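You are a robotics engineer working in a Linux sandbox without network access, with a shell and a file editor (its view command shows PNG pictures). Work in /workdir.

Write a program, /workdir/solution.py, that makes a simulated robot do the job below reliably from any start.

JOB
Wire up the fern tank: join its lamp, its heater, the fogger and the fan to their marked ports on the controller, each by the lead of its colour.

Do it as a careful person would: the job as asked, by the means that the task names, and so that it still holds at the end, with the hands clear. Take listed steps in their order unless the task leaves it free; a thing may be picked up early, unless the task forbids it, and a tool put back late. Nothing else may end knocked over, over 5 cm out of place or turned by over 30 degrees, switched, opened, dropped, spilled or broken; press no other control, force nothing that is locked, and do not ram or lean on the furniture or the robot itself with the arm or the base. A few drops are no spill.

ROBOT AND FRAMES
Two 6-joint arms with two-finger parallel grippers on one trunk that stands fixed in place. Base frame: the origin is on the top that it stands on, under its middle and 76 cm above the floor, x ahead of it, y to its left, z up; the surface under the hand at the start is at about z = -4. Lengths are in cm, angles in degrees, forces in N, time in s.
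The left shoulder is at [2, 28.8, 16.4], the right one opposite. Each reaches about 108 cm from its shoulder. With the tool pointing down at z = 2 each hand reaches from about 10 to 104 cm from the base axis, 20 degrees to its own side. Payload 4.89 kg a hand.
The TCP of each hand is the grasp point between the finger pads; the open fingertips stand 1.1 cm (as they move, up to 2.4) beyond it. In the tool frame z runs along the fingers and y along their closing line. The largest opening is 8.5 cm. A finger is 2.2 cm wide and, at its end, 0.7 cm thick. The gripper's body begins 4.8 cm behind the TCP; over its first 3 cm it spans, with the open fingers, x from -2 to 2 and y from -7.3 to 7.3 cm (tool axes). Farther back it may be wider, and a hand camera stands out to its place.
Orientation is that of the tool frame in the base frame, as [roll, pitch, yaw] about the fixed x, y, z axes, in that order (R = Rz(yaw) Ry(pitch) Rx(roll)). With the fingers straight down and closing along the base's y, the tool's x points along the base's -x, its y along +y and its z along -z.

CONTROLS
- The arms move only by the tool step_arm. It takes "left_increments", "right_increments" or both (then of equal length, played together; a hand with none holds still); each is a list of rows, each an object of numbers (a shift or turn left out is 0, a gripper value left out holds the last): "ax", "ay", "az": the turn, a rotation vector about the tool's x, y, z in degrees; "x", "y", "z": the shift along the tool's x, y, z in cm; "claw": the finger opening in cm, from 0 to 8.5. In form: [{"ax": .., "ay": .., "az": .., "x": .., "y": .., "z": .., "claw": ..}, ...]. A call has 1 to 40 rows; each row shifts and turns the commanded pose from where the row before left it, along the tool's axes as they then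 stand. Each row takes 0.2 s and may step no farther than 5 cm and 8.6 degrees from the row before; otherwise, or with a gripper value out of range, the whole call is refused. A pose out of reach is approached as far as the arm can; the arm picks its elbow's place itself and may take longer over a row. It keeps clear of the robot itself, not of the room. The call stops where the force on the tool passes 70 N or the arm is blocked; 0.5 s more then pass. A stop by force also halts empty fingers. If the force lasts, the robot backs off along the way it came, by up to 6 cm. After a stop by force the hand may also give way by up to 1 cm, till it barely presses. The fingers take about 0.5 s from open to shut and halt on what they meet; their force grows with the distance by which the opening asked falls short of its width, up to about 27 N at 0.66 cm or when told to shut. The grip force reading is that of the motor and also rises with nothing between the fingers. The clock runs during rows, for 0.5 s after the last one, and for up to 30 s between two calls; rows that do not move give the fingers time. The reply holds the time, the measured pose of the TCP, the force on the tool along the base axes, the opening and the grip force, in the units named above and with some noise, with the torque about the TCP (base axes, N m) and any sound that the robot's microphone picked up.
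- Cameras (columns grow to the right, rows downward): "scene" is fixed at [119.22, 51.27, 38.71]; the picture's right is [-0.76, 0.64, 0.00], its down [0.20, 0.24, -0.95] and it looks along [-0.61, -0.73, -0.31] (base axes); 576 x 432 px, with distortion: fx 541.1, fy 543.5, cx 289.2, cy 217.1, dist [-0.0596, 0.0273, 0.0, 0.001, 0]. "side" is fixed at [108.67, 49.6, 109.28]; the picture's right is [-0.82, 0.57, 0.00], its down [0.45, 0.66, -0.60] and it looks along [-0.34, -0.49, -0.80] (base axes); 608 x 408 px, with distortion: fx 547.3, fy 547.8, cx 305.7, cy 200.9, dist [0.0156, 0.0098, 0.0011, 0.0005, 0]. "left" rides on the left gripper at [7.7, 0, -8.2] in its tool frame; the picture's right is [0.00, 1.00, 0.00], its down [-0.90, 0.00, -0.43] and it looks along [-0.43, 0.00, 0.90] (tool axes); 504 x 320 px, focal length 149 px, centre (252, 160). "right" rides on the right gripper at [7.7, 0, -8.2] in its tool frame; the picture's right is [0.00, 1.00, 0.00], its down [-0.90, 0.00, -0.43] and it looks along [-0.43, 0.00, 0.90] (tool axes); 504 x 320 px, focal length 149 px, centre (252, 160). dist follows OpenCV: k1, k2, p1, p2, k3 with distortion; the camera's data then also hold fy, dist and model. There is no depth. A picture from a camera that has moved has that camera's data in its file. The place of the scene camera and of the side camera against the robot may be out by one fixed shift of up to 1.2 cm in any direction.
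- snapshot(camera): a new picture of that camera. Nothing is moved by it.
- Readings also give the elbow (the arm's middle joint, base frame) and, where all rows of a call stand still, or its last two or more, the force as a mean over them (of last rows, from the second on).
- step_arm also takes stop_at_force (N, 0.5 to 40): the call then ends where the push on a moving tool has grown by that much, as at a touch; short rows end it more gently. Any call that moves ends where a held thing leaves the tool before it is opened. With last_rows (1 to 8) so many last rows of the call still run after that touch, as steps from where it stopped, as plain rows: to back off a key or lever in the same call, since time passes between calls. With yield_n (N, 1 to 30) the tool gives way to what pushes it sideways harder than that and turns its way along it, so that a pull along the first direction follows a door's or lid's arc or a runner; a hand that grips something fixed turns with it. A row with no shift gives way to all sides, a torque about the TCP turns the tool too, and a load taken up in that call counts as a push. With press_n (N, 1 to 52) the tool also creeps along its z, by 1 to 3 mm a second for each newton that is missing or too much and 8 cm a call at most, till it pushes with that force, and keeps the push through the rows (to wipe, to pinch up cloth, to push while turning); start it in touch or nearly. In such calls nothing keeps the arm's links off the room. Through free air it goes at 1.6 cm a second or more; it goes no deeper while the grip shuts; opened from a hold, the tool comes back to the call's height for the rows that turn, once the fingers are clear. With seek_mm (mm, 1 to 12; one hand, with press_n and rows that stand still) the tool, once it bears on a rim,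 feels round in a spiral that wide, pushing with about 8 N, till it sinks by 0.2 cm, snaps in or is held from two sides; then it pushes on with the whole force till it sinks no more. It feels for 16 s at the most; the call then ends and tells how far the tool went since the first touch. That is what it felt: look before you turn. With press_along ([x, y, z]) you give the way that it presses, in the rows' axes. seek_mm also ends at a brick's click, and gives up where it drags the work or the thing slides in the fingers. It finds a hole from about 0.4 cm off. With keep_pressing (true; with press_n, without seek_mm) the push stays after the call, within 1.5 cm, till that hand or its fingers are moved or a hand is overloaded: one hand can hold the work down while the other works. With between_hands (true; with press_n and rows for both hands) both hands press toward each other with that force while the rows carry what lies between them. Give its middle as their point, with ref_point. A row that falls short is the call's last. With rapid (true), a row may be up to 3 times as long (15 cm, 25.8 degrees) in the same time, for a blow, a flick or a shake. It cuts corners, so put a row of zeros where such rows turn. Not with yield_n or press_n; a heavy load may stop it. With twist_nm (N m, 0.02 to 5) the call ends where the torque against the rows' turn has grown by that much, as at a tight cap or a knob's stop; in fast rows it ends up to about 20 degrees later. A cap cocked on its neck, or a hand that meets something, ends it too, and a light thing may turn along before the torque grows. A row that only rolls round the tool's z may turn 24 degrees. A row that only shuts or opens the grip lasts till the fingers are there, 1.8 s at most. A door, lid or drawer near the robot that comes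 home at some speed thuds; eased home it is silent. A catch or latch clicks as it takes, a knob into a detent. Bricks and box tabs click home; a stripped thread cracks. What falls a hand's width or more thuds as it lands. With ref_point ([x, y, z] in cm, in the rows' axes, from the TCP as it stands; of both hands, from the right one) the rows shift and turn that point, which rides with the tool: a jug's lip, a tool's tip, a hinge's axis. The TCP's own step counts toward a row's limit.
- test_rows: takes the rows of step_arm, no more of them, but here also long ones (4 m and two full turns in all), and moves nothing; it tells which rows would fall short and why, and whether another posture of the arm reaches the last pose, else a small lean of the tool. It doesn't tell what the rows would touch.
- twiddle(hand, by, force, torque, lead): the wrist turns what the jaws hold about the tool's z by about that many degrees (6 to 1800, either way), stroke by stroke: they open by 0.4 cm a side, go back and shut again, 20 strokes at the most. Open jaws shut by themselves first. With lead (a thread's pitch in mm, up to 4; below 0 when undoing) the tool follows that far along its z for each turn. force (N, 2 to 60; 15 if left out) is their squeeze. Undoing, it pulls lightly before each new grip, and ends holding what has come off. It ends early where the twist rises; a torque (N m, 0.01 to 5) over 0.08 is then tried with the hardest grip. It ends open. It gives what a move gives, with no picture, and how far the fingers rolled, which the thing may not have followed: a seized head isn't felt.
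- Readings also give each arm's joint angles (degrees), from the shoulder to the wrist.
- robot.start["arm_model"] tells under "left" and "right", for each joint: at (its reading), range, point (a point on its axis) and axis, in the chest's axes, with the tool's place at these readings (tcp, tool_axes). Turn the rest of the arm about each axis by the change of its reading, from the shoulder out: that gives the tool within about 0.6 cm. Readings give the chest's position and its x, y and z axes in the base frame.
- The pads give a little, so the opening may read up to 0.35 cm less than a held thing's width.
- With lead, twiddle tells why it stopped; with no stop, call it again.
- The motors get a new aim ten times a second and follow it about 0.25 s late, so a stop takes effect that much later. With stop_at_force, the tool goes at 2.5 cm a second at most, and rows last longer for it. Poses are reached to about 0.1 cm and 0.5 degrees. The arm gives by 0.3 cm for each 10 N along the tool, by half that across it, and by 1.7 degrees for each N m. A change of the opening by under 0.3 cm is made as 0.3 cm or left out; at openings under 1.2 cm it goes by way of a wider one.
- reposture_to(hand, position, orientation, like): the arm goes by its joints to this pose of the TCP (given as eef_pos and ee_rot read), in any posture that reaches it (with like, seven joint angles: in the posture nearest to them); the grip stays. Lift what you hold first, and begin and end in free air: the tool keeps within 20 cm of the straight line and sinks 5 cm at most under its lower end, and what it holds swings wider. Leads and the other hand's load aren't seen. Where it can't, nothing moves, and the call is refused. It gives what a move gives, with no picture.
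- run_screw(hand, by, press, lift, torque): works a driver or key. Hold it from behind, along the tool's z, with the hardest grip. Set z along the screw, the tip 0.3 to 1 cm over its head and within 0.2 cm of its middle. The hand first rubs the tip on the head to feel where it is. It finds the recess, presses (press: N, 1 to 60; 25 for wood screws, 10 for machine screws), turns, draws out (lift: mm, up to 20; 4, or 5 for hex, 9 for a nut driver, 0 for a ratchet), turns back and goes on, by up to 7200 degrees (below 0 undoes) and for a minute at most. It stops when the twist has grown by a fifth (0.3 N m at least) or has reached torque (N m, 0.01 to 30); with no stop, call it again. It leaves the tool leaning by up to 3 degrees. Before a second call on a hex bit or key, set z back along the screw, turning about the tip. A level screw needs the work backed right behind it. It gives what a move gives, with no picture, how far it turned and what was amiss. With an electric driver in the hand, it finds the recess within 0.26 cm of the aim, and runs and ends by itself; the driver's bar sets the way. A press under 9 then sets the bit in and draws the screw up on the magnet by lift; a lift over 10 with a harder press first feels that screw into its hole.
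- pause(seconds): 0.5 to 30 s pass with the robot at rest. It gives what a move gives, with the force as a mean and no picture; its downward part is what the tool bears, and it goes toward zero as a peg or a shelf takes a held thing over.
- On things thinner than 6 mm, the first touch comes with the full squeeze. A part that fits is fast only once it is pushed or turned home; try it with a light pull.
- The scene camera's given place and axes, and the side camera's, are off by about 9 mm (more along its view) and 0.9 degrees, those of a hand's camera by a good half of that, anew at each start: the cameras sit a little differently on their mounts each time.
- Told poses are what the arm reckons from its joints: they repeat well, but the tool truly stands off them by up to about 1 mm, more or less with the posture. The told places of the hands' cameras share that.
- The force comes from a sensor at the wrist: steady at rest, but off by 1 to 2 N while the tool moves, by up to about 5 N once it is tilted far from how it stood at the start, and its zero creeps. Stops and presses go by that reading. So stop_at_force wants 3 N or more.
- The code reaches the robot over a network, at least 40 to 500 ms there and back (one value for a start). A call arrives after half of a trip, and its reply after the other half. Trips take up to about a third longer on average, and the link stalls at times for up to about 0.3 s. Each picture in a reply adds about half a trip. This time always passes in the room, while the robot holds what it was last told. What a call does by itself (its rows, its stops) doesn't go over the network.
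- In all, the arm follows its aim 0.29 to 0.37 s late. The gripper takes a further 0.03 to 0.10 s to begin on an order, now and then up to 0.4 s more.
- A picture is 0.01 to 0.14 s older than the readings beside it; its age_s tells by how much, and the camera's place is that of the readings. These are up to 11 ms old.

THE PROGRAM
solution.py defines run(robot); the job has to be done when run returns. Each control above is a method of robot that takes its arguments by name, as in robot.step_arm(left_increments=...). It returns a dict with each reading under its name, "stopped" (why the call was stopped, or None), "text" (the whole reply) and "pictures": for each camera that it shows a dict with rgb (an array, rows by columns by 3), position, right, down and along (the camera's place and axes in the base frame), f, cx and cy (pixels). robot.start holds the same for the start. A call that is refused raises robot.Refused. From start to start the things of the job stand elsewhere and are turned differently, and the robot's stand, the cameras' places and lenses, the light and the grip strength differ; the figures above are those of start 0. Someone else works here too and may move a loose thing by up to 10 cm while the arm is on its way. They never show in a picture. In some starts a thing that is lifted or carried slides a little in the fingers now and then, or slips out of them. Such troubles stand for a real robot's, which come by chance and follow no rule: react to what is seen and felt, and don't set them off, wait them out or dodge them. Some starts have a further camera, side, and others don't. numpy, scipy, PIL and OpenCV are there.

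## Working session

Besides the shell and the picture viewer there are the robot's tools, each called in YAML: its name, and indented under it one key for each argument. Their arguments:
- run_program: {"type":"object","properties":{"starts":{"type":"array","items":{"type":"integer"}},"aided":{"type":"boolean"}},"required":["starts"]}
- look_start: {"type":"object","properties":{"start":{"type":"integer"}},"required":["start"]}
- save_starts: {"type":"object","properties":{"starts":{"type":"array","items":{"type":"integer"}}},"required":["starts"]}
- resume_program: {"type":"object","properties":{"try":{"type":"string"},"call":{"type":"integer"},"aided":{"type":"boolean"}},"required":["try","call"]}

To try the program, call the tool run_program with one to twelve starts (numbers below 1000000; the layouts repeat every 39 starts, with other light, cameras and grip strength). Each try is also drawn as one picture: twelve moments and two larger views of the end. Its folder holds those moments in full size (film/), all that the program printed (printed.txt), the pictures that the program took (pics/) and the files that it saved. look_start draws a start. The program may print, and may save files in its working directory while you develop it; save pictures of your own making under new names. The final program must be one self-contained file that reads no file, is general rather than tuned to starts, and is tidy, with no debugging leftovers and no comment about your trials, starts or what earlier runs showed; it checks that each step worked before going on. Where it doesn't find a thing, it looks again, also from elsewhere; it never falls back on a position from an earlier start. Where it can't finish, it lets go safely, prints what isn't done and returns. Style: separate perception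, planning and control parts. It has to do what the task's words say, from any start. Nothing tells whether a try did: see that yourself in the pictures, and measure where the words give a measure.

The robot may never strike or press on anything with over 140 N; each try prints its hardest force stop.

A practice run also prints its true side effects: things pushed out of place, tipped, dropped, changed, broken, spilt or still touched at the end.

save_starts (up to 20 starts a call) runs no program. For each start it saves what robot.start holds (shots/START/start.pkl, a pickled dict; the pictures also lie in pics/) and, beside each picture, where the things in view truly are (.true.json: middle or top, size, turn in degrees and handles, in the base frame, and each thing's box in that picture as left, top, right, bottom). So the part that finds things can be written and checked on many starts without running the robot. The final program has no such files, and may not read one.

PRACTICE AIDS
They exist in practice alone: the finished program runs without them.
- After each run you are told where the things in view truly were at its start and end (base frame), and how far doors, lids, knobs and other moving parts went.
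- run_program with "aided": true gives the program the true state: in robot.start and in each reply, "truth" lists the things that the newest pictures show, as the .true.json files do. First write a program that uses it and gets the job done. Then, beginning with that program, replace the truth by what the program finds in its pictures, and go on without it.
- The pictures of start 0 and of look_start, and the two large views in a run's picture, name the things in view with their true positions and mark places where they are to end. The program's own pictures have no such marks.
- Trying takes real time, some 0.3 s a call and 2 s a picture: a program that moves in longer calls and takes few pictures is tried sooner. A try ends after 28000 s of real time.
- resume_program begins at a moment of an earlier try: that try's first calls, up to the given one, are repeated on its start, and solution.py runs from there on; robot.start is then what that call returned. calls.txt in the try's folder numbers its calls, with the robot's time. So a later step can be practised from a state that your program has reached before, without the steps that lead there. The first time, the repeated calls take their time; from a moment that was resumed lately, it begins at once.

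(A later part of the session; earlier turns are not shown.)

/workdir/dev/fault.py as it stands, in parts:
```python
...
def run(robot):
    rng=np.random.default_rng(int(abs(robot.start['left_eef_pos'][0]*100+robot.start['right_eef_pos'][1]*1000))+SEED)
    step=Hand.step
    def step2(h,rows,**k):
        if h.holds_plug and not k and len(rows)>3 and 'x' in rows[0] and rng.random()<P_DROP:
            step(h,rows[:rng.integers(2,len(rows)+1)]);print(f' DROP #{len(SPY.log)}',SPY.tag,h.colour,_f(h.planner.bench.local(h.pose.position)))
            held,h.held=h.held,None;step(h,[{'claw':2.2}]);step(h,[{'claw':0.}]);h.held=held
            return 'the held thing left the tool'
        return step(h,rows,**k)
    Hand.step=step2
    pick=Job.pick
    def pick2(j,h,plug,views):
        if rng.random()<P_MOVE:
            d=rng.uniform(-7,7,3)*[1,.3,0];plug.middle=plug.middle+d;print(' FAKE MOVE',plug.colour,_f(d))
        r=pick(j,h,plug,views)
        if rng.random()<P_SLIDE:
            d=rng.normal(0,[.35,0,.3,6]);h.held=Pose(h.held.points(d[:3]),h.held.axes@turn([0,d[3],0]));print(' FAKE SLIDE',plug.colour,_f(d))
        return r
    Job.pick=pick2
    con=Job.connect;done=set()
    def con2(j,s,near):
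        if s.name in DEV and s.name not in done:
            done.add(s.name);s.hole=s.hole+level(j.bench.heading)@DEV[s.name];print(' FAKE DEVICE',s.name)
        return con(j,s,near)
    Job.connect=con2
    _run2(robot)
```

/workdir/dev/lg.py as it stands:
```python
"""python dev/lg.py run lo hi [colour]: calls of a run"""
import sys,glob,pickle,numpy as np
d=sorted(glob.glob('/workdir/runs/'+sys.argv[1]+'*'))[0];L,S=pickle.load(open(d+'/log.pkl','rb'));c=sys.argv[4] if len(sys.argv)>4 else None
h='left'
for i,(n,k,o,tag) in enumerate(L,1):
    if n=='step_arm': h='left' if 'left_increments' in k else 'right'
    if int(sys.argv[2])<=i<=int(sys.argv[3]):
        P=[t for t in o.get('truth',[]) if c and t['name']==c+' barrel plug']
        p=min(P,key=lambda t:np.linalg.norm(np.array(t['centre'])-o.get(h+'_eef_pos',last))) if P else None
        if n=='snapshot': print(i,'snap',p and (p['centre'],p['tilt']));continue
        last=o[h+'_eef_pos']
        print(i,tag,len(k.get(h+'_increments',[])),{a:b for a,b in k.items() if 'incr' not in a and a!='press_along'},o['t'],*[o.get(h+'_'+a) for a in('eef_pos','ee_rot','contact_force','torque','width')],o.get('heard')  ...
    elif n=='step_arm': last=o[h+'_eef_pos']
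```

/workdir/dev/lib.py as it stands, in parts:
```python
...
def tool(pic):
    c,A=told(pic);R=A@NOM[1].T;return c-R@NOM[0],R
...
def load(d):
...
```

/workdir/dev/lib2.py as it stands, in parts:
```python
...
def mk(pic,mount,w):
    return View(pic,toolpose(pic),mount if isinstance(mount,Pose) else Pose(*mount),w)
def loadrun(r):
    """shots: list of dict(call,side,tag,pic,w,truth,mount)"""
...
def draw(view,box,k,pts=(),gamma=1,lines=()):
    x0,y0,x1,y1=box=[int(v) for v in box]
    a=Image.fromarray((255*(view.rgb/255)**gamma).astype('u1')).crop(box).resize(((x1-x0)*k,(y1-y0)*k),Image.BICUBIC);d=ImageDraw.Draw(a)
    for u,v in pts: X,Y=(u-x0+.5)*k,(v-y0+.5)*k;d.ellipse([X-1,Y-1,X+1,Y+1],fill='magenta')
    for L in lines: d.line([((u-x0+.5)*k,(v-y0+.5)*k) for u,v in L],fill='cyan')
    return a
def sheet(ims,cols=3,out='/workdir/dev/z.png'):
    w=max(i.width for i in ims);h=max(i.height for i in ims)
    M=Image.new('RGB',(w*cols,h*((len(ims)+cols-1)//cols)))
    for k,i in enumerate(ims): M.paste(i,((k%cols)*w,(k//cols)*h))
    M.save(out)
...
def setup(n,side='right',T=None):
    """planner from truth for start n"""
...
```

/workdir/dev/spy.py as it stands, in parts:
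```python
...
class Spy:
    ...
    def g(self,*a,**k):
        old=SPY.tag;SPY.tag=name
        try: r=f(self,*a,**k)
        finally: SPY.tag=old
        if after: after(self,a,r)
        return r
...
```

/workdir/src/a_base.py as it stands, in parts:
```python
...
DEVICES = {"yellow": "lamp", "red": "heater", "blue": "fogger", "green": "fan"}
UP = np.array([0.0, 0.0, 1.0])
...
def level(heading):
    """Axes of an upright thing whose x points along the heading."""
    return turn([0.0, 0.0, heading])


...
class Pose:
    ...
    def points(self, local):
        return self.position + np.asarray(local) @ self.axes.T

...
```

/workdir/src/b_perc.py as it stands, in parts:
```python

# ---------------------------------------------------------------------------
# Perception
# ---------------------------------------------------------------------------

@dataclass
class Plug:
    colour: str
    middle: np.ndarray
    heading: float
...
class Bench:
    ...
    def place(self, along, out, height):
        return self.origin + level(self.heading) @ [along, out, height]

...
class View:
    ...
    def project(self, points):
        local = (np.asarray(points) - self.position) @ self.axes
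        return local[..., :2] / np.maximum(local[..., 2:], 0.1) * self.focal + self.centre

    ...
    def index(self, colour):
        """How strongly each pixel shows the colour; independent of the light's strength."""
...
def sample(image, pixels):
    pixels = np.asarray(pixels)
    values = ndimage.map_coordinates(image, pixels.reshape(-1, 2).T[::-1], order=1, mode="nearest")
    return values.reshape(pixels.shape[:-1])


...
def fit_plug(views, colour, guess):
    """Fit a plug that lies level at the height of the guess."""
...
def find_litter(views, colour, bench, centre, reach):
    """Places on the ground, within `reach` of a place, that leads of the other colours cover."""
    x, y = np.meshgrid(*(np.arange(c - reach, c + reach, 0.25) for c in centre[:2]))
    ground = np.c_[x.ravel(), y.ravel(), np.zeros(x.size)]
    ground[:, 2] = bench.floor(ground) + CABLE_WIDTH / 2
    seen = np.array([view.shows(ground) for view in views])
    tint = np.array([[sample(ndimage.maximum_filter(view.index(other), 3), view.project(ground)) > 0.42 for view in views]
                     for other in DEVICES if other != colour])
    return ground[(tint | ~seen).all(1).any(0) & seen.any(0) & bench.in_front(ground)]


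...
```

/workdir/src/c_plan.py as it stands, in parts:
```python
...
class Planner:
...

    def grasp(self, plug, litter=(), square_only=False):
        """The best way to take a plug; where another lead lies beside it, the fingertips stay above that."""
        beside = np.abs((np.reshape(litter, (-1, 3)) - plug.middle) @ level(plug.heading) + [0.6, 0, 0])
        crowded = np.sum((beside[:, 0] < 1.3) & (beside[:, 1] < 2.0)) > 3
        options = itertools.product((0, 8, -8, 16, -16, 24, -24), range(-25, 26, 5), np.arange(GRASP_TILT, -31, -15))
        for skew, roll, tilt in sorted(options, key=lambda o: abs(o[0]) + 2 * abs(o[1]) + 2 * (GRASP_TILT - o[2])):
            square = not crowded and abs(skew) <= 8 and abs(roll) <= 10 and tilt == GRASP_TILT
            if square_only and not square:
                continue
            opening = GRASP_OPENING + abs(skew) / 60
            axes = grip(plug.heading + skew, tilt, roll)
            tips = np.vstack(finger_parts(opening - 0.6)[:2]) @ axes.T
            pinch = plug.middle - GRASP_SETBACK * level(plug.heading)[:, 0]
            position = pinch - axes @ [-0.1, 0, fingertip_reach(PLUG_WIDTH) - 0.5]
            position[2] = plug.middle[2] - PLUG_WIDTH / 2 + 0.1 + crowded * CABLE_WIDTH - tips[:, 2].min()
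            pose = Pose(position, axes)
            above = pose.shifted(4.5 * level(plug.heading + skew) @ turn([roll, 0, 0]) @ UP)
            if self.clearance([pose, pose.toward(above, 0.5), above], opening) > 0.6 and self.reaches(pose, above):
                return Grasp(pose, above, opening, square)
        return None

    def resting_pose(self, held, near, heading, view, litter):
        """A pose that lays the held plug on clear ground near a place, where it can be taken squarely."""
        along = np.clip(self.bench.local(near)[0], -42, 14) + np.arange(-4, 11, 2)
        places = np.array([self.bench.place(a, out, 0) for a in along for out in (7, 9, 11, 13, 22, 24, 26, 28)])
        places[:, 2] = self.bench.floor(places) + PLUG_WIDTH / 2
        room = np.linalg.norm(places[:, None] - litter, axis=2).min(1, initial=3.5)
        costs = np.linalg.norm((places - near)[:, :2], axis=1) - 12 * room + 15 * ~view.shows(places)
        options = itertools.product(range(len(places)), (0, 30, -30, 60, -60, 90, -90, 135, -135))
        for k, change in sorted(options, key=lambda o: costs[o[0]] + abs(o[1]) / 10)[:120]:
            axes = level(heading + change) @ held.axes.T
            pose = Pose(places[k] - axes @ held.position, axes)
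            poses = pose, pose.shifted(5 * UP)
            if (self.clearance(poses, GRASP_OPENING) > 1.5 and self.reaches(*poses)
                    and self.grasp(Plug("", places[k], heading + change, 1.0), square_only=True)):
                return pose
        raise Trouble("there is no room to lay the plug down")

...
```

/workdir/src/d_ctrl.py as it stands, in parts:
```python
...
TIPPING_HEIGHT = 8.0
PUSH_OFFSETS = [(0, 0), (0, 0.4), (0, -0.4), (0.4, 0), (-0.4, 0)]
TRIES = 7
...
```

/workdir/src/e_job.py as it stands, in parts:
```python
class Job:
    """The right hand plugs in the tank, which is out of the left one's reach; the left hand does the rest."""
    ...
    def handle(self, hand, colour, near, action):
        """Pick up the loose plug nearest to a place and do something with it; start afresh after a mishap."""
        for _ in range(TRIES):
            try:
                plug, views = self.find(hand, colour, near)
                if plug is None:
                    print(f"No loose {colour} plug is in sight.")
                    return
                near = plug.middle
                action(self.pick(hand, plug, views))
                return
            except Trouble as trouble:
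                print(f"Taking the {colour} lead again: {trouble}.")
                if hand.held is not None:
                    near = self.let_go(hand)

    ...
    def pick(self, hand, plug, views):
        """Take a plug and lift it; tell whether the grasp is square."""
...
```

```bash
cd /workdir && for a in "030_start37 76 80 yellow" "030_start37 92 116 yellow" "030_start37 135 138 red" "030_start33 56 59 red" "030_start33 208 211 green" "030_start38 248 251 green"; do echo $a; python dev/lg.py $a | sed -E "s/'ref_point': \[[^]]*\]//; s/\(.* hand\): the force on the tool changed by as much as was asked; the//" | cut -c1-220; done; cat runs/030_start37/notes.txt | head -16; grep -h " in " runs/030*/notes.txt | cut -d'(' -f2 | sort | uniq -c
```

```text
030_start37 76 80 yellow
76 insert 8 {} 133.4 [91.77, -17.62, 15.32] [157.0, 28.0, 77.8] [-2.7, 0.0, -0.7] [-0.02, -0.36, 0.16] 1.33    ([92.5, -19.0, 13.3], 89)
77 insert 18 {'stop_at_force': 18.0} 135.5 [91.77, -18.56, 15.42] [156.9, 28.1, 77.8] [-1.4, 0.4, 0.4] [-0.14, -0.31, 0.13] 1.33   stopped in row 7   ([92.5, -19.9, 13.4], 89)
78 insert 13 {'stop_at_force': 18.0} 138.4 [91.76, -19.48, 15.43] [157.1, 27.6, 78.4] [0.1, 2.0, -0.3] [-0.05, -0.3, 0.18] 1.33 snap  stopped in row 11  ([92.5, -20.8, 13.4], 89)
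79 insert 1 {} 139.6 [91.75, -19.6, 15.29] [157.4, 28.0, 78.1] [-2.1, -0.5, -0.3] [0.07, -0.27, 0.16] 2.36    ([92.5, -20.8, 13.4], 89)
80 insert 5 {} 141.4 [91.84, -17.14, 18.86] [156.9, 28.2, 78.0] [-1.6, -0.3, -0.7] [0.02, -0.26, 0.09] 2.36    ([92.5, -20.8, 13.4], 89)
030_start37 92 116 yellow
92 pick 5 {} 167.8 [58.7, -11.6, 1.01] [-179.8, 30.1, 22.5] [-1.3, 0.8, 0.3] [-0.08, -0.21, 0.07] 2.81    ([57.4, -12.3, -2.3], 90)
93 pick 5 {'stop_at_force': 5.0} 169.6 [58.72, -11.6, 0.15] [-179.8, 30.1, 22.5] [-1.4, 0.8, 0.7] [-0.07, -0.24, 0.09] 2.81    ([57.4, -12.3, -2.3], 90)
94 pick 1 {} 170.8 [58.72, -11.59, 0.16] [179.8, 30.0, 22.0] [-1.3, 0.2, 1.3] [0.02, -0.26, 0.04] 1.33    ([57.4, -12.1, -2.3], 90)
95 pick 5 {} 172.5 [58.71, -11.59, 4.67] [179.8, 30.0, 22.0] [-0.1, 0.0, -0.6] [0.01, -0.03, -0.01] 1.33    ([57.4, -12.1, 2.2], 90)
96 lay_down 5 {} 174.3 [57.51, -11.17, 6.95] [-179.9, 14.9, 22.3] [-1.1, 0.7, -0.4] [-0.11, -0.15, 0.02] 1.33    ([56.8, -11.5, 4.2], 75)
97 snap ([56.8, -11.4, 4.2], 75)
98 lay_down 5 {} 176.4 [54.7, -10.63, 2.7] [-179.7, 30.1, 22.1] [-0.3, 1.2, 0.0] [-0.12, -0.1, 0.08] 1.33    ([53.3, -11.2, 0.2], 90)
99 lay_down 7 {'stop_at_force': 5.0} 178.8 [54.8, -10.62, 0.56] [179.8, 30.0, 22.4] [-0.9, -0.1, 0.1] [0.03, -0.19, 0.03] 1.33   stopped in row 7  c ([53.5, -11.2, -1.9], 90)
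100 lay_down 1 {} 180.0 [54.75, -10.59, 0.37] [179.7, 30.0, 22.4] [-1.0, 0.6, 0.2] [-0.05, -0.16, 0.05] 2.81    ([53.6, -11.1, -1.9], 91)
101 lay_down 6 {} 182.0 [54.7, -10.71, 5.22] [-179.9, 30.1, 22.1] [-1.6, 0.7, -0.2] [-0.09, -0.21, 0.09] 2.81    ([53.6, -11.1, -1.9], 91)
102 find 12 {} 185.2 [58.49, -13.17, 7.99] [180.0, 12.0, 88.9] [-1.1, 0.9, 0.2] [-0.15, -0.14, 0.03] 2.81    ([53.6, -11.1, -1.9], 91)
103 snap ([53.6, -11.1, -1.9], 91)
104 find 6 {} 187.4 [48.58, -13.05, 7.95] [180.0, 12.0, 89.4] [-0.5, 0.8, 0.3] [-0.08, -0.08, 0.01] 2.81    ([53.6, -11.1, -1.9], 91)
105 snap ([53.6, -11.1, -1.9], 91)
106 pick 13 {} 191.2 [54.82, -10.82, 4.26] [-179.8, 29.9, 14.9] [-1.2, 0.3, 0.9] [-0.02, -0.24, 0.04] 2.81    ([53.6, -11.1, -1.9], 91)
107 snap ([53.6, -11.1, -1.9], 91)
108 pick 5 {} 193.2 [54.77, -10.89, 0.62] [179.9, 30.3, 7.7] [-0.3, 0.3, 0.1] [-0.06, -0.07, 0.03] 2.81    ([53.6, -11.1, -1.9], 91)
109 pick 5 {'stop_at_force': 5.0} 195.0 [54.8, -10.9, -0.2] [-179.8, 29.8, 7.3] [-0.1, 0.5, 0.8] [-0.04, -0.11, 0.05] 2.81    ([53.6, -11.1, -1.9], 91)
110 pick 1 {} 196.3 [54.81, -10.9, -0.2] [-179.8, 29.8, 7.3] [0.1, 0.5, 0.8] [-0.05, -0.08, 0.04] 1.33    ([53.5, -11.1, -2.0], 90)
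111 pick 5 {} 198.1 [54.71, -10.83, 4.24] [179.8, 30.2, 7.2] [-1.1, 1.2, -0.7] [-0.15, -0.14, 0.08] 1.33    ([53.4, -11.0, 2.5], 90)
112 aim 15 {} 202.0 [78.14, -15.56, 6.17] [179.5, 29.8, 89.3] [-1.1, 0.7, 0.9] [-0.06, -0.13, 0.07] 1.33    ([78.1, -16.9, 4.4], 90)
113 snap ([78.1, -16.9, 4.4], 90)
114 aim 6 {} 204.2 [85.52, -15.72, 6.6] [169.0, 29.4, 83.7] [-0.7, 0.4, 1.7] [0.06, -0.04, 0.04] 1.28    ([85.8, -17.0, 4.9], 90)
115 snap ([85.8, -17.0, 4.9], 90)
116 insert 8 {} 206.8 [82.07, -17.47, 2.34] [174.2, 29.5, 86.4] [-0.6, 1.1, 0.5] [-0.09, -0.06, 0.03] 1.28    ([82.2, -18.8, 0.6], 90)
030_start37 135 138 red
135 insert 9 {} 240.3 [73.26, -17.48, 2.28] [179.8, 29.7, 89.2] [-0.6, 0.8, 1.0] [-0.03, -0.06, 0.04] 1.28    ([73.2, -18.8, 0.3], 90)
136 insert 18 {'stop_at_force': 18.0} 242.5 [73.27, -18.52, 2.39] [179.8, 29.9, 89.2] [0.5, 1.1, 3.4] [-0.08, -0.09, 0.06] 1.28   stopped in row 8  c ([73.3, -19.9, 0.4], 90)
137 insert 21 {'press_n': 20.0, } 247.4 [73.31, -19.51, 2.46] [-180.0, 29.1, 89.3] [-2.7, 17.9, 5.5] [0.07, -0.09, 0.03] 1.28 snap   ([73.3, -20.8, 0.4], 90)
138 insert 1 {} 248.4 [73.3, -19.49, 2.43] [179.9, 29.7, 89.4] [-0.3, 7.2, 4.5] [-0.02, -0.13, 0.09] 1.28    ([73.3, -20.8, 0.4], 90)
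030_start33 56 59 red
56 insert 8 {} 104.3 [92.15, -17.61, 1.67] [162.9, 28.5, 80.9] [0.2, 0.1, 1.6] [0.07, 0.14, 0.02] 1.27    ([92.7, -18.8, -0.5], 95)
57 insert 18 {'stop_at_force': 18.0} 108.0 [91.99, -19.54, 1.58] [163.0, 28.2, 81.1] [-2.6, -4.7, 1.2] [0.02, 0.16, -0.05] 1.27 snap  stopped in row 15  ([92.6, -20.7, -0.6], 94)
58 insert 1 {} 109.8 [92.0, -19.54, 1.58] [163.1, 28.3, 81.0] [0.3, 0.1, 2.2] [0.12, 0.17, 0.0] 2.39    ([92.5, -20.7, -0.5], 94)
59 insert 5 {} 111.8 [92.12, -16.87, 5.18] [162.7, 28.7, 80.9] [-0.3, -0.6, 1.6] [0.16, 0.07, 0.05] 2.39    ([92.5, -20.7, -0.5], 94)
030_start33 208 211 green
208 insert 8 {} 390.0 [77.84, -17.69, 2.45] [-179.9, 29.8, 89.1] [0.3, 0.3, 0.2] [-0.05, 0.06, -0.02] 1.27    ([68.8, -20.8, 0.4], 90)
209 insert 18 {'stop_at_force': 18.0} 393.0 [77.83, -19.07, 2.41] [-179.8, 29.4, 89.1] [0.9, 1.1, 0.1] [0.0, 0.07, -0.02] 1.27   stopped in row 11   ([68.8, -20.8, 0.4], 90)
210 insert 21 {'press_n': 20.0, } 398.1 [77.86, -19.56, 2.52] [-179.6, 28.7, 89.1] [-5.7, 18.9, 2.1] [0.32, 0.23, -0.19] 1.27 snap   ([68.8, -20.8, 0.4], 90)
211 insert 1 {} 399.1 [77.84, -19.54, 2.49] [-180.0, 29.2, 88.9] [-2.2, 7.6, 1.2] [0.05, 0.15, -0.07] 1.27    ([68.8, -20.8, 0.4], 90)
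030_start38 248 251 green
248 insert 8 {} 400.9 [35.07, -17.3, 1.9] [179.5, 29.7, 89.5] [0.7, 0.4, -3.1] [-0.22, 0.1, -0.06] 1.32    ([35.1, -18.9, -0.2], 90)
249 insert 18 {'stop_at_force': 18.0} 402.8 [35.05, -18.22, 2.01] [179.5, 29.8, 89.5] [0.1, 0.8, -0.6] [-0.24, 0.1, -0.06] 1.28   stopped in row 7  c ([35.0, -19.8, 0.0], 91)
250 insert 21 {'press_n': 20.0, } 407.7 [35.07, -19.25, 2.04] [-179.9, 29.5, 89.6] [-1.5, 17.2, 2.0] [-0.13, 0.09, -0.04] 1.28 snap   ([35.0, -20.9, 0.0], 90)
251 insert 1 {} 408.6 [35.07, -19.24, 2.02] [180.0, 29.9, 89.5] [-1.5, 4.3, 1.0] [-0.26, 0.03, -0.01] 1.28    ([35.0, -20.8, 0.0], 91)
#19 25s sighted left 7.6,-0.7,-7.6 0.4,0.2,-0.6 ports -0.0,0.1,-0.2
#40 72s sighted right 7.3,-0.5,-7.9 -0.7,0.2,-0.2 ports 0.0,0.0,-0.1
#44 77s found red 20.0,15.1 1 sc 0.72 ('0.0,-0.1,0.1', 90)
#51 90s held True -0.1,-0.0,2.5 1.33 0.0,-0.1,0.1,3.9
#59 106s in heater ('-1.3,-0.0,-0.1', 92)
#63 110s found yellow 20.1,8.1 2 sc 0.65 ('0.0,-0.0,0.1', 90)
#70 122s held True -0.0,0.0,2.5 1.28 -0.1,-0.2,0.1,0.6
#80 141s in lamp ('-1.4,-0.0,0.1', 89)
#88 161s found yellow -18.1,10.1 -153 sc 0.60 ('0.1,0.2,0.1', 90)
#95 172s held False 0.1,-0.0,2.8 1.33 0.1,-0.0,0.0,-0.0
#101 182s laid -22.0,11.0,-1.9
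#105 187s found yellow -22.0,11.0 -164 sc 0.55 ('-0.0,0.0,0.5', 91)
#111 198s held True -0.1,-0.0,2.5 1.33 -0.1,-0.0,0.4,-0.4
#119 214s in controller's lamp port ('-1.3,0.1,0.1', 90)
#123 219s found red -24.9,14.7 -169 sc 0.72 ('0.0,0.2,0.1', 90)
#130 231s held True -0.1,0.0,2.4 1.33 0.0,0.1,0.1,-0.4
      1 '-1.0,-0.0,0.1', 90)
      1 '-1.1,-0.0,0.1', 90)
      1 '-1.1,0.0,0.1', 90)
      1 '-1.1,0.1,0.1', 90)
      1 '-1.2,-0.0,0.1', 91)
      2 '-1.2,-0.1,0.1', 90)
      1 '-1.2,-0.1,0.1', 91)
      1 '-1.2,0.1,0.1', 90)
      1 '-1.2,0.1,0.2', 91)
      1 '-1.3,-0.0,-0.1', 90)
      1 '-1.3,-0.0,-0.1', 91)
      1 '-1.3,-0.0,-0.1', 92)
      1 '-1.3,-0.0,0.1', 90)
      1 '-1.3,0.0,-0.0', 90)
      1 '-1.3,0.0,0.1', 90)
      2 '-1.3,0.1,-0.0', 90)
      1 '-1.3,0.1,0.0', 90)
      5 '-1.3,0.1,0.1', 90)
      1 '-1.4,-0.0,0.0', 90)
      1 '-1.4,-0.0,0.0', 91)
      1 '-1.4,-0.0,0.1', 89)
      1 '-1.4,-0.1,-0.0', 90)
      1 '-1.4,-0.1,-0.1', 90)
      1 '-1.4,-0.1,-0.1', 94)
      1 '-1.4,0.0,0.0', 89)
      1 '-1.4,0.0,0.0', 94)
      2 '-1.4,0.0,0.1', 90)
      2 '-1.4,0.0,0.1', 91)
      1 '-1.4,0.1,-0.0', 90)
      1 '-1.4,0.1,0.0', 90)
      4 '-1.4,0.1,0.1', 90)
      1 '-1.4,0.1,0.1', 91)
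      1 '-1.5,-0.0,0.1', 91)
      1 '-1.5,-0.1,-0.1', 89)
      1 '-1.5,-0.1,0.0', 89)
      2 '-1.5,0.1,0.1', 90)
```

```bash
cd /workdir && cat > dev/t.py <<'E'
exec(open('/workdir/dev/lib2.py').read())
S,T=loadrun('030_start37');P,B=setup(37,'left');ims=[]
for e in S:
    if e['call'] in(88,97,103,105):
        v=mk(e['pic'],e['mount'],e['w']);lit=find_litter([v],'yellow',B,B.place(-18,10,0),25) if e['call']==97 else np.zeros((0,3))
        ims.append(draw(v,(100,0,404,240),3,v.project(lit) if len(lit) else ()))
sheet(ims,2)
R=[]
for d in sorted(glob.glob('runs/02[3-8]*')+glob.glob('runs/030*')):
    try: L,S=pickle.load(open(d+'/log.pkl','rb'))
    except: continue
    steps=[(i,k,o,tag) for i,(n,k,o,tag) in enumerate(L,1) if n=='step_arm']
    for j,(i,k,o,tag) in enumerate(steps):
        h='left' if 'left_increments' in k else 'right'
        if tag=='insert' and k.get('stop_at_force',0)>10 and 'stop_at_force' not in steps[j-1][1]:
            p=steps[j-1][2];g=lambda o:min([t for t in o['truth'] if 'plug' in t['name']],key=lambda t:np.linalg.norm(np.array(t['centre'])-o[h+'_eef_pos']))
            a=g(p);e=next((s for s in steps[j:j+4] if s[2][h+'_width']>2),None)
            if e: R.append((a['centre'][2]-g(e[2])['centre'][2],p[h+'_eef_pos'][2]-e[2][h+'_eef_pos'][2],p[h+'_eef_pos'][0]-e[2][h+'_eef_pos'][0],a['tilt']-90,o.get('heard')=='snap'))
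R=np.array(R,float);print(len(R),R[R[:,4]==1].mean(0),R[R[:,4]==1].std(0));print(R[R[:,4]==0])
E
python dev/t.py
```

```text
194 [-0.03 -0.01  0.03  0.36  1.  ] [0.09 0.08 0.07 1.32 0.  ]
[[-0.1  -0.1   0.02  0.    0.  ]
 [-0.1  -0.09  0.08  0.    0.  ]
 [-0.2  -0.19  0.06  0.    0.  ]
 [-0.1  -0.04 -0.03  0.    0.  ]
 [-0.2  -0.4   0.16  1.    0.  ]
 [ 0.   -0.03  0.05  3.    0.  ]
 [-0.1  -0.08 -0.01  0.    0.  ]
 [-0.1  -0.06  0.01  4.    0.  ]
 [-0.1  -0.05  0.    4.    0.  ]
 [-0.1   0.03  0.02 -1.    0.  ]
 [-0.1  -0.14 -0.04  0.    0.  ]
 [-0.2  -0.11  0.01  0.    0.  ]]
```

View /workdir/dev/z.png

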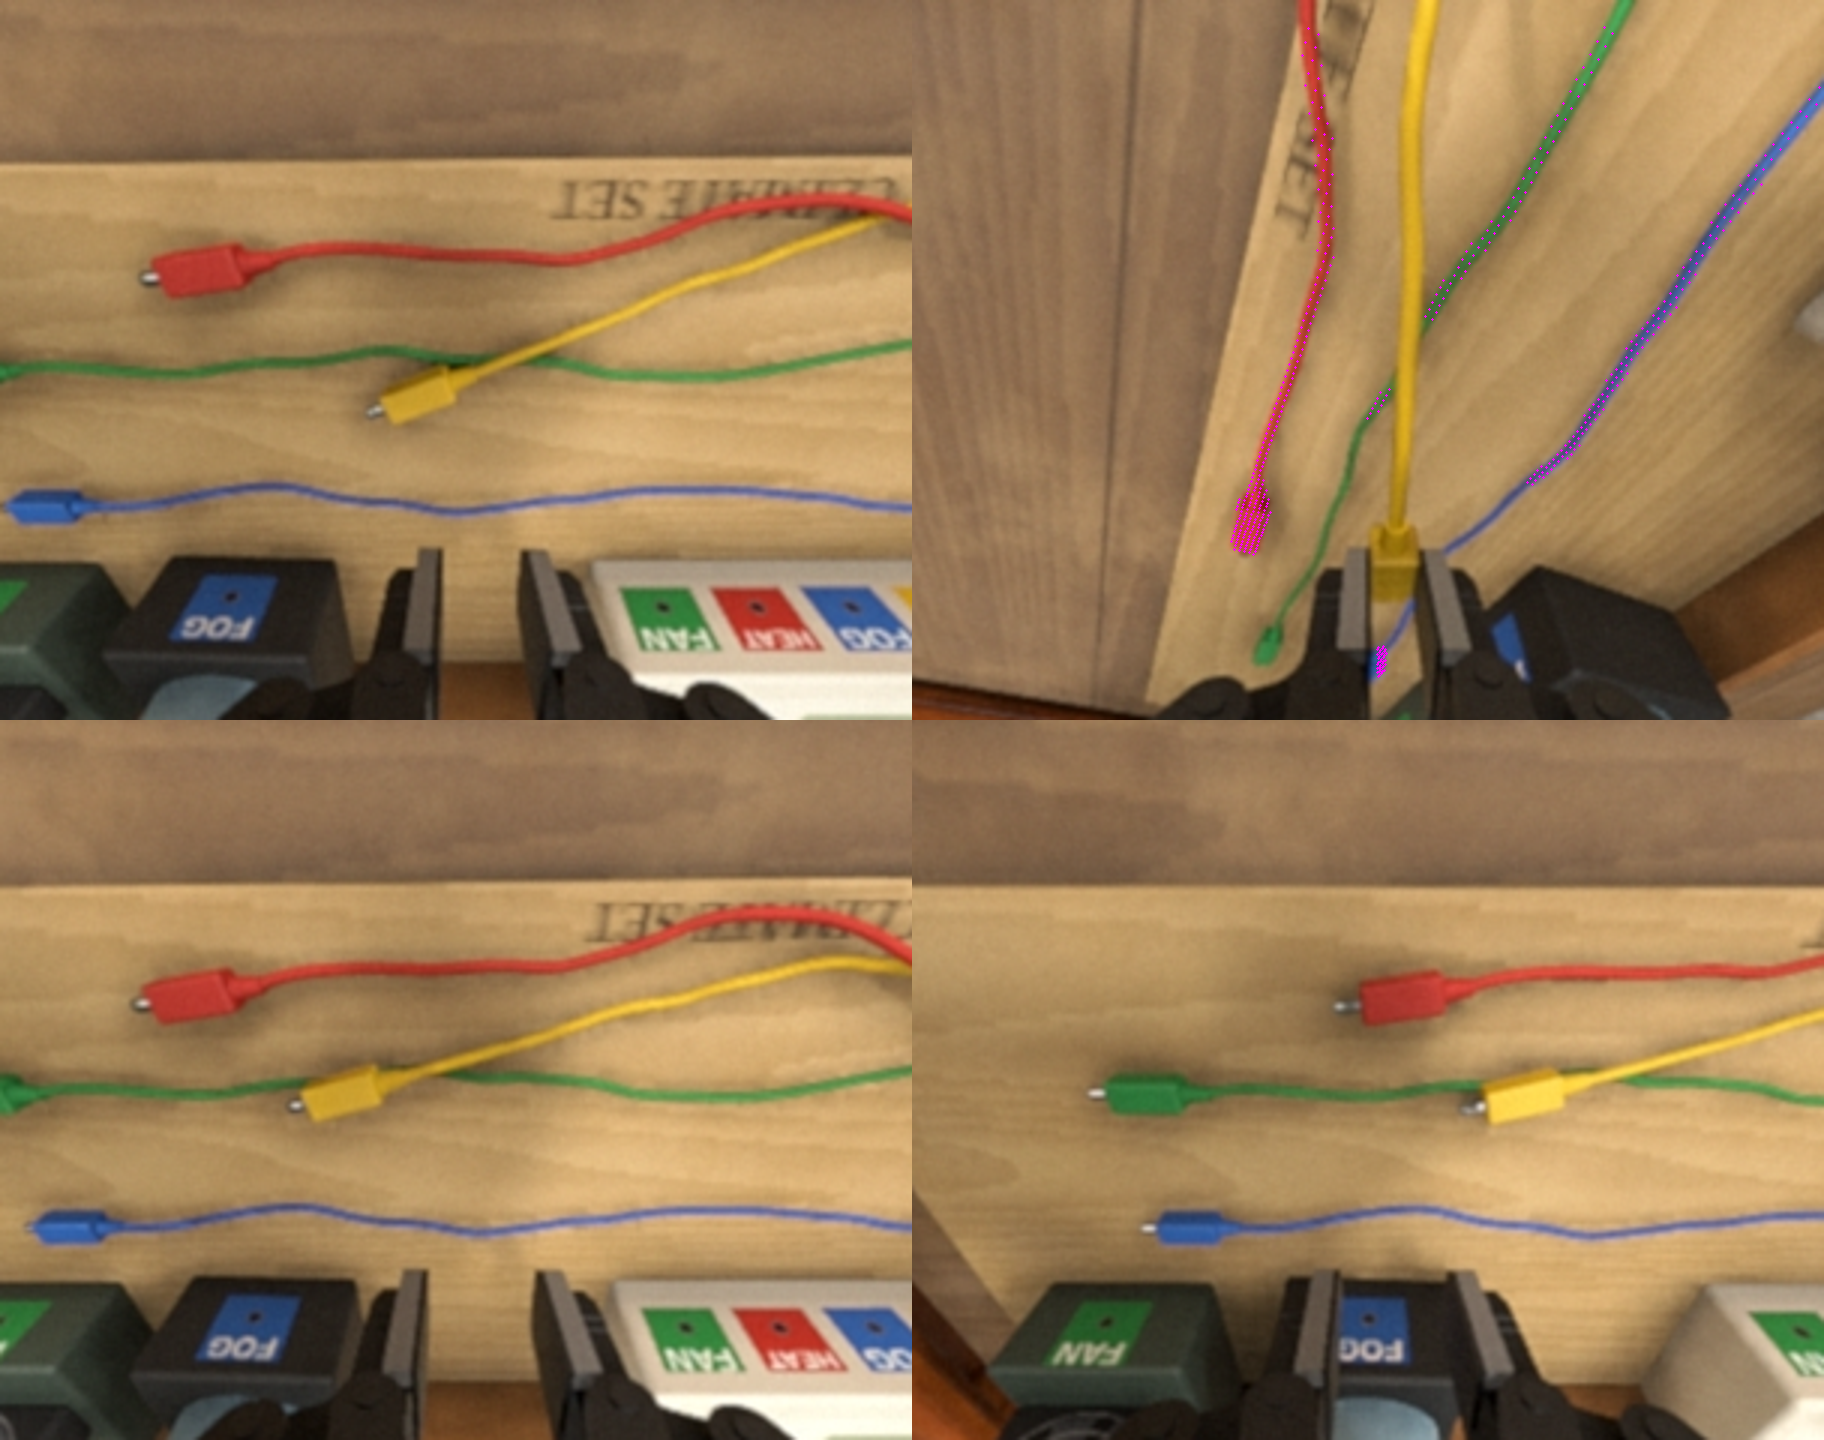

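```bash
cd /workdir && python - <<'E'
def sub(f,a,b):
    s=open(f).read();assert s.count(a)==1,(f,a,s.count(a));open(f,'w').write(s.replace(a,b))
sub('src/b_perc.py','''    tint = np.array([[sample(ndimage.maximum_filter(view.index(other), 3), view.project(ground)) > 0.42 for view in views]
                     for other in DEVICES if other != colour])''','''    tint = np.array([[sample(ndimage.maximum_filter(view.index(other), 3), view.project(ground)) > LEAD_TINT[other]
                      for view in views] for other in DEVICES if other != colour])''')
sub('src/b_perc.py','''# ---------------------------------------------------------------------------

@dataclass
class Plug''','''# ---------------------------------------------------------------------------

# The least colour index of a thin lead; wood is itself somewhat yellow and red.
LEAD_TINT = {"yellow": 0.42, "red": 0.42, "blue": 0.22, "green": 0.22}


@dataclass
class Plug''')
sub('src/d_ctrl.py','PUSH_OFFSETS = [(0, 0), (0, 0.4), (0, -0.4), (0.4, 0), (-0.4, 0)]','# Across and up from the hole; a plug\'s tip droops a little.\nPUSH_OFFSETS = [(0, 0.1), (0, 0.5), (0, -0.3), (0.4, 0.1), (-0.4, 0.1)]')
E
cat > dev/t.py <<'E'
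exec(open('/workdir/dev/lib2.py').read())
from multiprocessing import Pool
def one(r):
    try: S,T=loadrun(r);P,B=setup(int(r.split('start')[1]),'left')
    except Exception: return []
    out=[];V=[]
    for e in S:
        if e['mount'] is None: continue
        v=mk(e['pic'],e['mount'],e['w'])
        if e['tag']=='find': V=(V+[v])[-2:]
        elif e['tag']=='pick' and len(V)==2:
            c=v.tool.points([0.2,0,2.3])-4.5*UP
            Q=[t for t in e['truth'] if 'barrel' in t['name']]
            if not Q: continue
            t=min(Q,key=lambda t:np.linalg.norm(t['centre']-c));col=t['name'].split()[0]
            if np.linalg.norm(t['centre']-c)>1.5: continue
            pl=fit_plug([v],col,np.array(t['centre']));n=[]
            for th in(.42,.22):
                LEAD_TINT['blue']=LEAD_TINT['green']=th
                lit=find_litter(V+[v],col,B,pl.middle,4);b=np.abs((lit-pl.middle)@level(pl.heading)+[.6,0,0]);n.append(int(np.sum((b[:,0]<1.3)&(b[:,1]<2))))
            im=None
            if (n[0]>3)!=(n[1]>3):
                u,w=v.project(pl.middle);im=draw(v,(u-50,w-50,u+50,w+50),3,v.project(lit))
            out.append((r,e['call'],col,n,im))
    return out
runs=[d.split('/')[-1] for d in sorted(glob.glob('/workdir/runs/02[3-8]*')+glob.glob('/workdir/runs/030*'))]
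with Pool(2) as p: O=sum(p.map(one,runs),[])
print(len(O),sum(o[3][0]>3 for o in O),sum(o[3][1]>3 for o in O),[o[:4] for o in O if o[4]])
sheet([o[4] for o in O if o[4]][:15],5)
E
python dev/t.py
```

```text
307 27 28 [('027_start31', 110, 'yellow', [3, 6])]
```

View /workdir/dev/z.png

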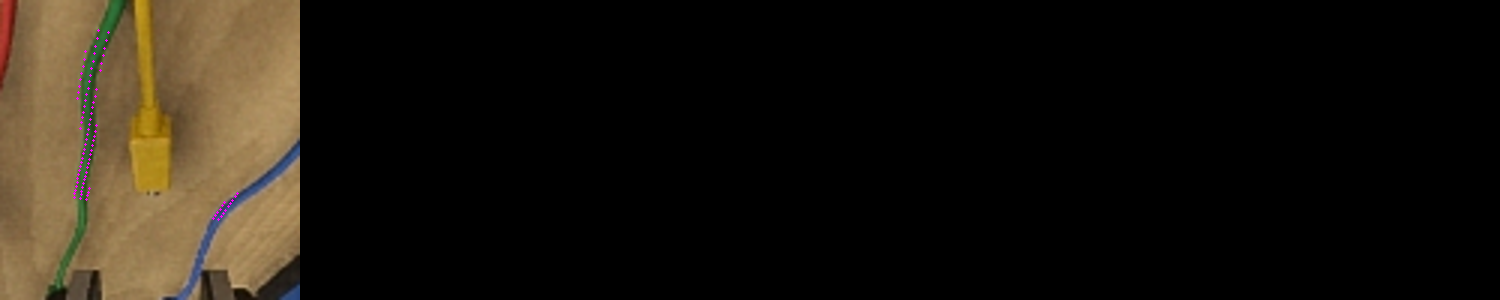

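```bash
cd /workdir && python - <<'E'
def sub(f,a,b):
    s=open(f).read();assert s.count(a)==1,(f,a,s.count(a));open(f,'w').write(s.replace(a,b))
sub('src/c_plan.py','self.grasp(Plug("", places[k], heading + change, 1.0), square_only=True)','self.grasp(Plug("", places[k], heading + change, 1.0), litter, square_only=True)')
sub('src/c_plan.py','def grasp(self, plug, litter=(), square_only=False):','def grasp(self, plug, litter, square_only=False):')
sub('src/c_plan.py','beside = np.abs((np.reshape(litter, (-1, 3)) - plug.middle)','beside = np.abs((litter - plug.middle)')
sub('src/e_job.py','''        for _ in range(TRIES):
            try:''','''        for tries_left in reversed(range(TRIES)):
            try:''')
sub('src/e_job.py','action(self.pick(hand, plug, views))','action(self.pick(hand, plug, views) or tries_left < 2)')
sub('dev/fault.py','''    con=Job.connect''','''    global blend_fits
    bf=blend_fits
    def bf2(a,b):
        p=bf(a,b)
        if rng.random()<P_LEAD: p.middle=p.middle+.85*level(p.heading)[:,0];print(f' FAKE LEAD #{len(SPY.log)}',p.colour)
        return p
    blend_fits=bf2
    con=Job.connect''')
E
dev/mkf "SEED=0;P_DROP=0;P_MOVE=0;P_SLIDE=0;P_LEAD=.7;DEV={'fogger':[7,0,0],'heater':[0,3,0]}"; python -c "import solution"
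```

```text
(no output)
```

run_program:
  starts: [18,21]
  aided: true

```text
start 18: the program ran to its end; ended at 2823 s after 1644 calls; force stops 0; side effects: none; picture: runs/031_start18/film.png
truly, at the start (base frame, cm): blue lead middle [66.9, -18.4, -2.7]; blue barrel plug middle [92.9, -17.9, -2.3], turned 78.0 degrees; blue barrel plug middle [40.8, -18.9, -2.3], turned -76.0 degrees; yellow lead middle [70.8, -14.9, -2.7]; yellow barrel plug middle [96.9, -14.5, -2.3], turned 83.0 degrees; yellow barrel plug middle [44.7, -15.4, -2.3], turned -76.0 degrees; green lead middle [66.7, -11.6, -2.7]; green barrel plug middle [92.8, -11.1, -2.3], turned 87.0 degrees; green barrel plug middle [40.7, -12.1, -2.3], turned -78.0 degrees; red lead middle [70.7, -8.1, -2.7]; red barrel plug middle [96.8, -7.7, -2.3], turned 86.0 degrees; red barrel plug middle [44.6, -8.6, -2.3], turned -71.0 degrees; fogger middle [49.2, -27.8, 6.0], turned 180.0 degrees; airing fan middle [36.5, -28.2, 3.9], turned -179.0 degrees; climate set board middle [68.9, -19.6, -1.2], turned -179.0 degrees; controller middle [77.0, -27.4, 0.5], turned -179.0 degrees
truly, at the end (base frame, cm): blue lead middle [64.4, -8.1, -2.2]; blue barrel plug middle [79.1, -23.0, 0.4], turned -177.0 degrees; blue barrel plug middle [48.7, -16.2, -2.3], turned 169.0 degrees; yellow lead middle [89.4, -5.5, -2.7]; yellow barrel plug middle [99.5, -13.0, -2.3], turned -72.0 degrees; yellow barrel plug middle [83.6, -22.8, 0.4], turned 177.0 degrees; green lead middle [52.8, -13.4, -1.9]; green barrel plug middle [70.0, -23.3, 0.4], turned -46.0 degrees; green barrel plug middle [36.4, -24.9, 0.0], turned 132.0 degrees; red lead middle [79.5, -7.0, -2.4]; red barrel plug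 middle [89.6, -16.0, -0.4], turned -95.0 degrees; red barrel plug middle [74.6, -23.2, 0.4], turned 81.0 degrees; fern tank middle [96.1, -21.9, 6.5], turned -171.0 degrees; dial middle [125.0, -41.0, 16.8], turned to 0.0 degrees (shut 0.0, open 355.0); kitchen timer middle [125.0, -41.0, 13.7], turned -180.0 degrees; yellow t-shirt middle [92.9, -46.0, -0.8], its own corners (two of the hem, then the upper outer ends) [[92.5, -38.1, -3.9], [93.3, -45.3, -3.9], [83.1, -50.9, -3.9], [100.6, -40.5, -3.9]], the middle of its top edge [90.7, -54.4, -3.5], 20% lying open
truly, parts that move: kitchen scale tare button slides from 0 (shut) to 2 (open) mm: -0 at the start, -0 to -0 on the way, -0 at the end; dial turns from 0 (shut) to 355 (open) degrees: 0 at the start, 0 to 0 on the way, 0 at the end
ert  row 13 (left hand): the force on the tool changed by as much 
 ! #1462 insert  row 14 (left hand): the force on the tool changed by as much 
Taking the blue lead again: the plug does not go into the fogger.
 FAKE LEAD #1477 blue
 SLID #1481 pick -0.8,-0.0,0.0,2.0
 ! #1487 insert  row 16 (left hand): the force on the tool changed by as much 
 ! #1491 insert  row 13 (left hand): the force on the tool changed by as much 
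 ! #1495 insert  row 13 (left hand): the force on the tool changed by as much 
 ! #1499 insert  row 13 (left hand): the force on the tool changed by as much 
 ! #1503 insert  row 14 (left hand): the force on the tool changed by as much 
 MOVED #1504 insert climate set board 0.0,-1.0,0.0,0.0
Taking the blue lead again: the plug does not go into the fogger.
 FAKE LEAD #1518 blue
 SLID #1522 pick -0.7,0.1,0.1,2.9
 ! #1528 insert  row 16 (left hand): the force on the tool changed by as much 
 ! #1532 insert  row 15 (left hand): the force on the tool changed by as much 
 ! #1536 insert  row 10 (left hand): the force on the tool changed by as much 
 ! #1540 insert  row 13 (left hand): the force on the tool changed by as much 
 ! #1544 insert  row 14 (left hand): the force on the tool changed by as much 
 MOVED #1545 insert airing fan 0.0,-1.0,0.0,0.0
Taking the blue lead again: the plug does not go into the fogger.
 FAKE LEAD #1559 blue
 SLID #1563 pick -0.7,-0.0,0.1,1.3
 ! #1569 insert  row 16 (left hand): the force on the tool changed by as much 
 ! #1573 insert  row 14 (left hand): the force on the tool changed by as much 
 ! #1577 insert  row 14 (left hand): the force on the tool changed by as much 
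 ! #1581 insert  row 15 (left hand): the force on the tool changed by as much 
 ! #1585 insert  row 15 (left hand): the force on the tool changed by as much 
Taking the blue lead again: the plug does not go into the fogger.
 ! #1610 insert  row 11 (left hand): the force on the tool changed by as much 
 MOVED #1611 insert fogger -0.2,-1.0,0.0,0.0
 ! #1614 insert  row 9 (left hand): the force on the tool changed by as much  
 ! #1618 insert  row 8 (left hand): the force on the tool changed by as much  
 ! #1622 insert  row 9 (left hand): the force on the tool changed by as much  
 ! #1626 insert  row 9 (left hand): the force on the tool changed by as much  
Taking the blue lead again: the plug does not go into the fogger.
 MOVED #1638 inspect controller 0.0,-1.3,0.0,1.0
Not done: no plug in the lamp, the fogger.
end 2822.7 s 1644 calls; filled 6

start 21: the program ran to its end; ended at 1870 s after 1008 calls; force stops 0; side effects: none; picture: runs/031_start21/film.png
truly, at the start (base frame, cm): blue lead middle [66.6, -17.3, -2.7]; blue barrel plug middle [92.7, -17.7, -2.3], turned -62.0 degrees; blue barrel plug middle [40.5, -16.9, -2.3], turned -18.0 degrees; yellow lead middle [70.7, -13.9, -2.7]; yellow barrel plug middle [96.7, -14.4, -2.3], turned -43.0 degrees; yellow barrel plug middle [44.6, -13.6, -2.3], turned 23.0 degrees; green lead middle [66.7, -10.5, -2.7]; green barrel plug middle [92.8, -10.9, -2.3], turned -13.0 degrees; green barrel plug middle [40.6, -10.1, -2.3], turned 67.0 degrees; red lead middle [70.8, -7.2, -2.7]; red barrel plug middle [96.8, -7.6, -2.3], turned 75.0 degrees; red barrel plug middle [44.7, -6.8, -2.3], turned 61.0 degrees; fogger middle [48.7, -25.6, 6.0], turned 176.0 degrees; airing fan middle [36.0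, -26.1, 3.9], turned 179.0 degrees; climate set board middle [68.6, -18.6, -1.2], turned 179.0 degrees; controller middle [76.5, -26.7, 0.5], turned 179.0 degrees
truly, at the end (base frame, cm): blue lead middle [64.8, -6.2, -2.4]; blue barrel plug middle [78.5, -22.2, 0.4], turned -178.0 degrees; blue barrel plug middle [48.3, -13.3, -2.3], turned 164.0 degrees; yellow lead middle [89.8, -9.9, 2.8]; yellow barrel plug middle [93.4, -21.9, 13.3], turned -4.0 degrees; yellow barrel plug middle [83.0, -22.1, 0.4], turned 169.0 degrees; green lead middle [52.5, -11.8, -1.8]; green barrel plug middle [69.5, -22.4, 0.4], turned -125.0 degrees; green barrel plug middle [35.8, -22.8, 0.0], turned 154.0 degrees; red lead middle [82.7, -9.2, -1.9]; red barrel plug middle [93.4, -22.0, -0.4], turned -3.0 degrees; red barrel plug middle [74.0, -22.3, 0.4], turned 67.0 degrees; fern tank middle [98.9, -28.4, 6.5], turned -179.0 degrees; dial middle [125.0, -41.0, 16.8], turned to 0.0 degrees (shut 0.0, open 355.0); kitchen timer middle [125.0, -41.0, 13.7], turned -180.0 degrees; yellow t-shirt middle [92.9, -46.0, -0.8], its own corners (two of the hem, then the upper outer ends) [[92.5, -38.1, -3.9], [93.3, -45.3, -3.9], [83.1, -50.9, -3.9], [100.6, -40.5, -3.9]], the middle of its top edge [90.7, -54.4, -3.5], 20% lying open
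truly, parts that move: kitchen scale tare button slides from 0 (shut) to 2 (open) mm: -0 at the start, -0 to -0 on the way, -0 at the end; dial turns from 0 (shut) to 355 (open) degrees: 0 at the start, 0 to 0 on the way, 0 at the end
e force on the tool changed by as much  
 ! #822 insert  row 8 (left hand): the force on the tool changed by as much  
 ! #826 insert  row 9 (left hand): the force on the tool changed by as much  
Taking the blue lead again: the plug does not go into the fogger.
 FAKE LEAD #841 blue
 SLID #845 pick -0.8,-0.0,0.1,2.5
 ! #851 insert  row 16 (left hand): the force on the tool changed by as much 
 ! #855 insert  row 13 (left hand): the force on the tool changed by as much 
 ! #859 insert  row 14 (left hand): the force on the tool changed by as much 
 ! #863 insert  row 13 (left hand): the force on the tool changed by as much 
 ! #867 insert  row 14 (left hand): the force on the tool changed by as much 
Taking the blue lead again: the plug does not go into the fogger.
 FAKE LEAD #882 blue
 SLID #886 pick -0.8,0.0,0.1,2.0
 ! #892 insert  row 16 (left hand): the force on the tool changed by as much 
 ! #896 insert  row 13 (left hand): the force on the tool changed by as much 
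 ! #900 insert  row 13 (left hand): the force on the tool changed by as much 
 ! #904 insert  row 13 (left hand): the force on the tool changed by as much 
 ! #908 insert  row 14 (left hand): the force on the tool changed by as much 
Taking the blue lead again: the plug does not go into the fogger.
 ! #933 insert  row 12 (left hand): the force on the tool changed by as much 
 MOVED #934 insert climate set board -0.1,-1.0,0.0,-359.0
 ! #937 insert  row 9 (left hand): the force on the tool changed by as much  
 ! #941 insert  row 9 (left hand): the force on the tool changed by as much  
 ! #945 insert  row 10 (left hand): the force on the tool changed by as much 
 ! #949 insert  row 10 (left hand): the force on the tool changed by as much 
 MOVED #950 insert airing fan 0.0,-1.0,0.0,1.0
Taking the blue lead again: the plug does not go into the fogger.
 FAKE LEAD #964 blue
 SLID #968 pick -0.8,0.0,0.1,3.3
 ! #974 insert  row 15 (left hand): the force on the tool changed by as much 
 ! #978 insert  row 13 (left hand): the force on the tool changed by as much 
 ! #982 insert  row 13 (left hand): the force on the tool changed by as much 
 ! #986 insert  row 13 (left hand): the force on the tool changed by as much 
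 ! #990 insert  row 14 (left hand): the force on the tool changed by as much 
Taking the blue lead again: the plug does not go into the fogger.
 SLID #994 lay_down -0.8,0.0,-0.0,-3.3
 SLID #996 lay_down -0.8,-0.1,-0.0,2.8
Not done: no plug in the fogger.
end 1870.4 s 1008 calls; filled 7
```

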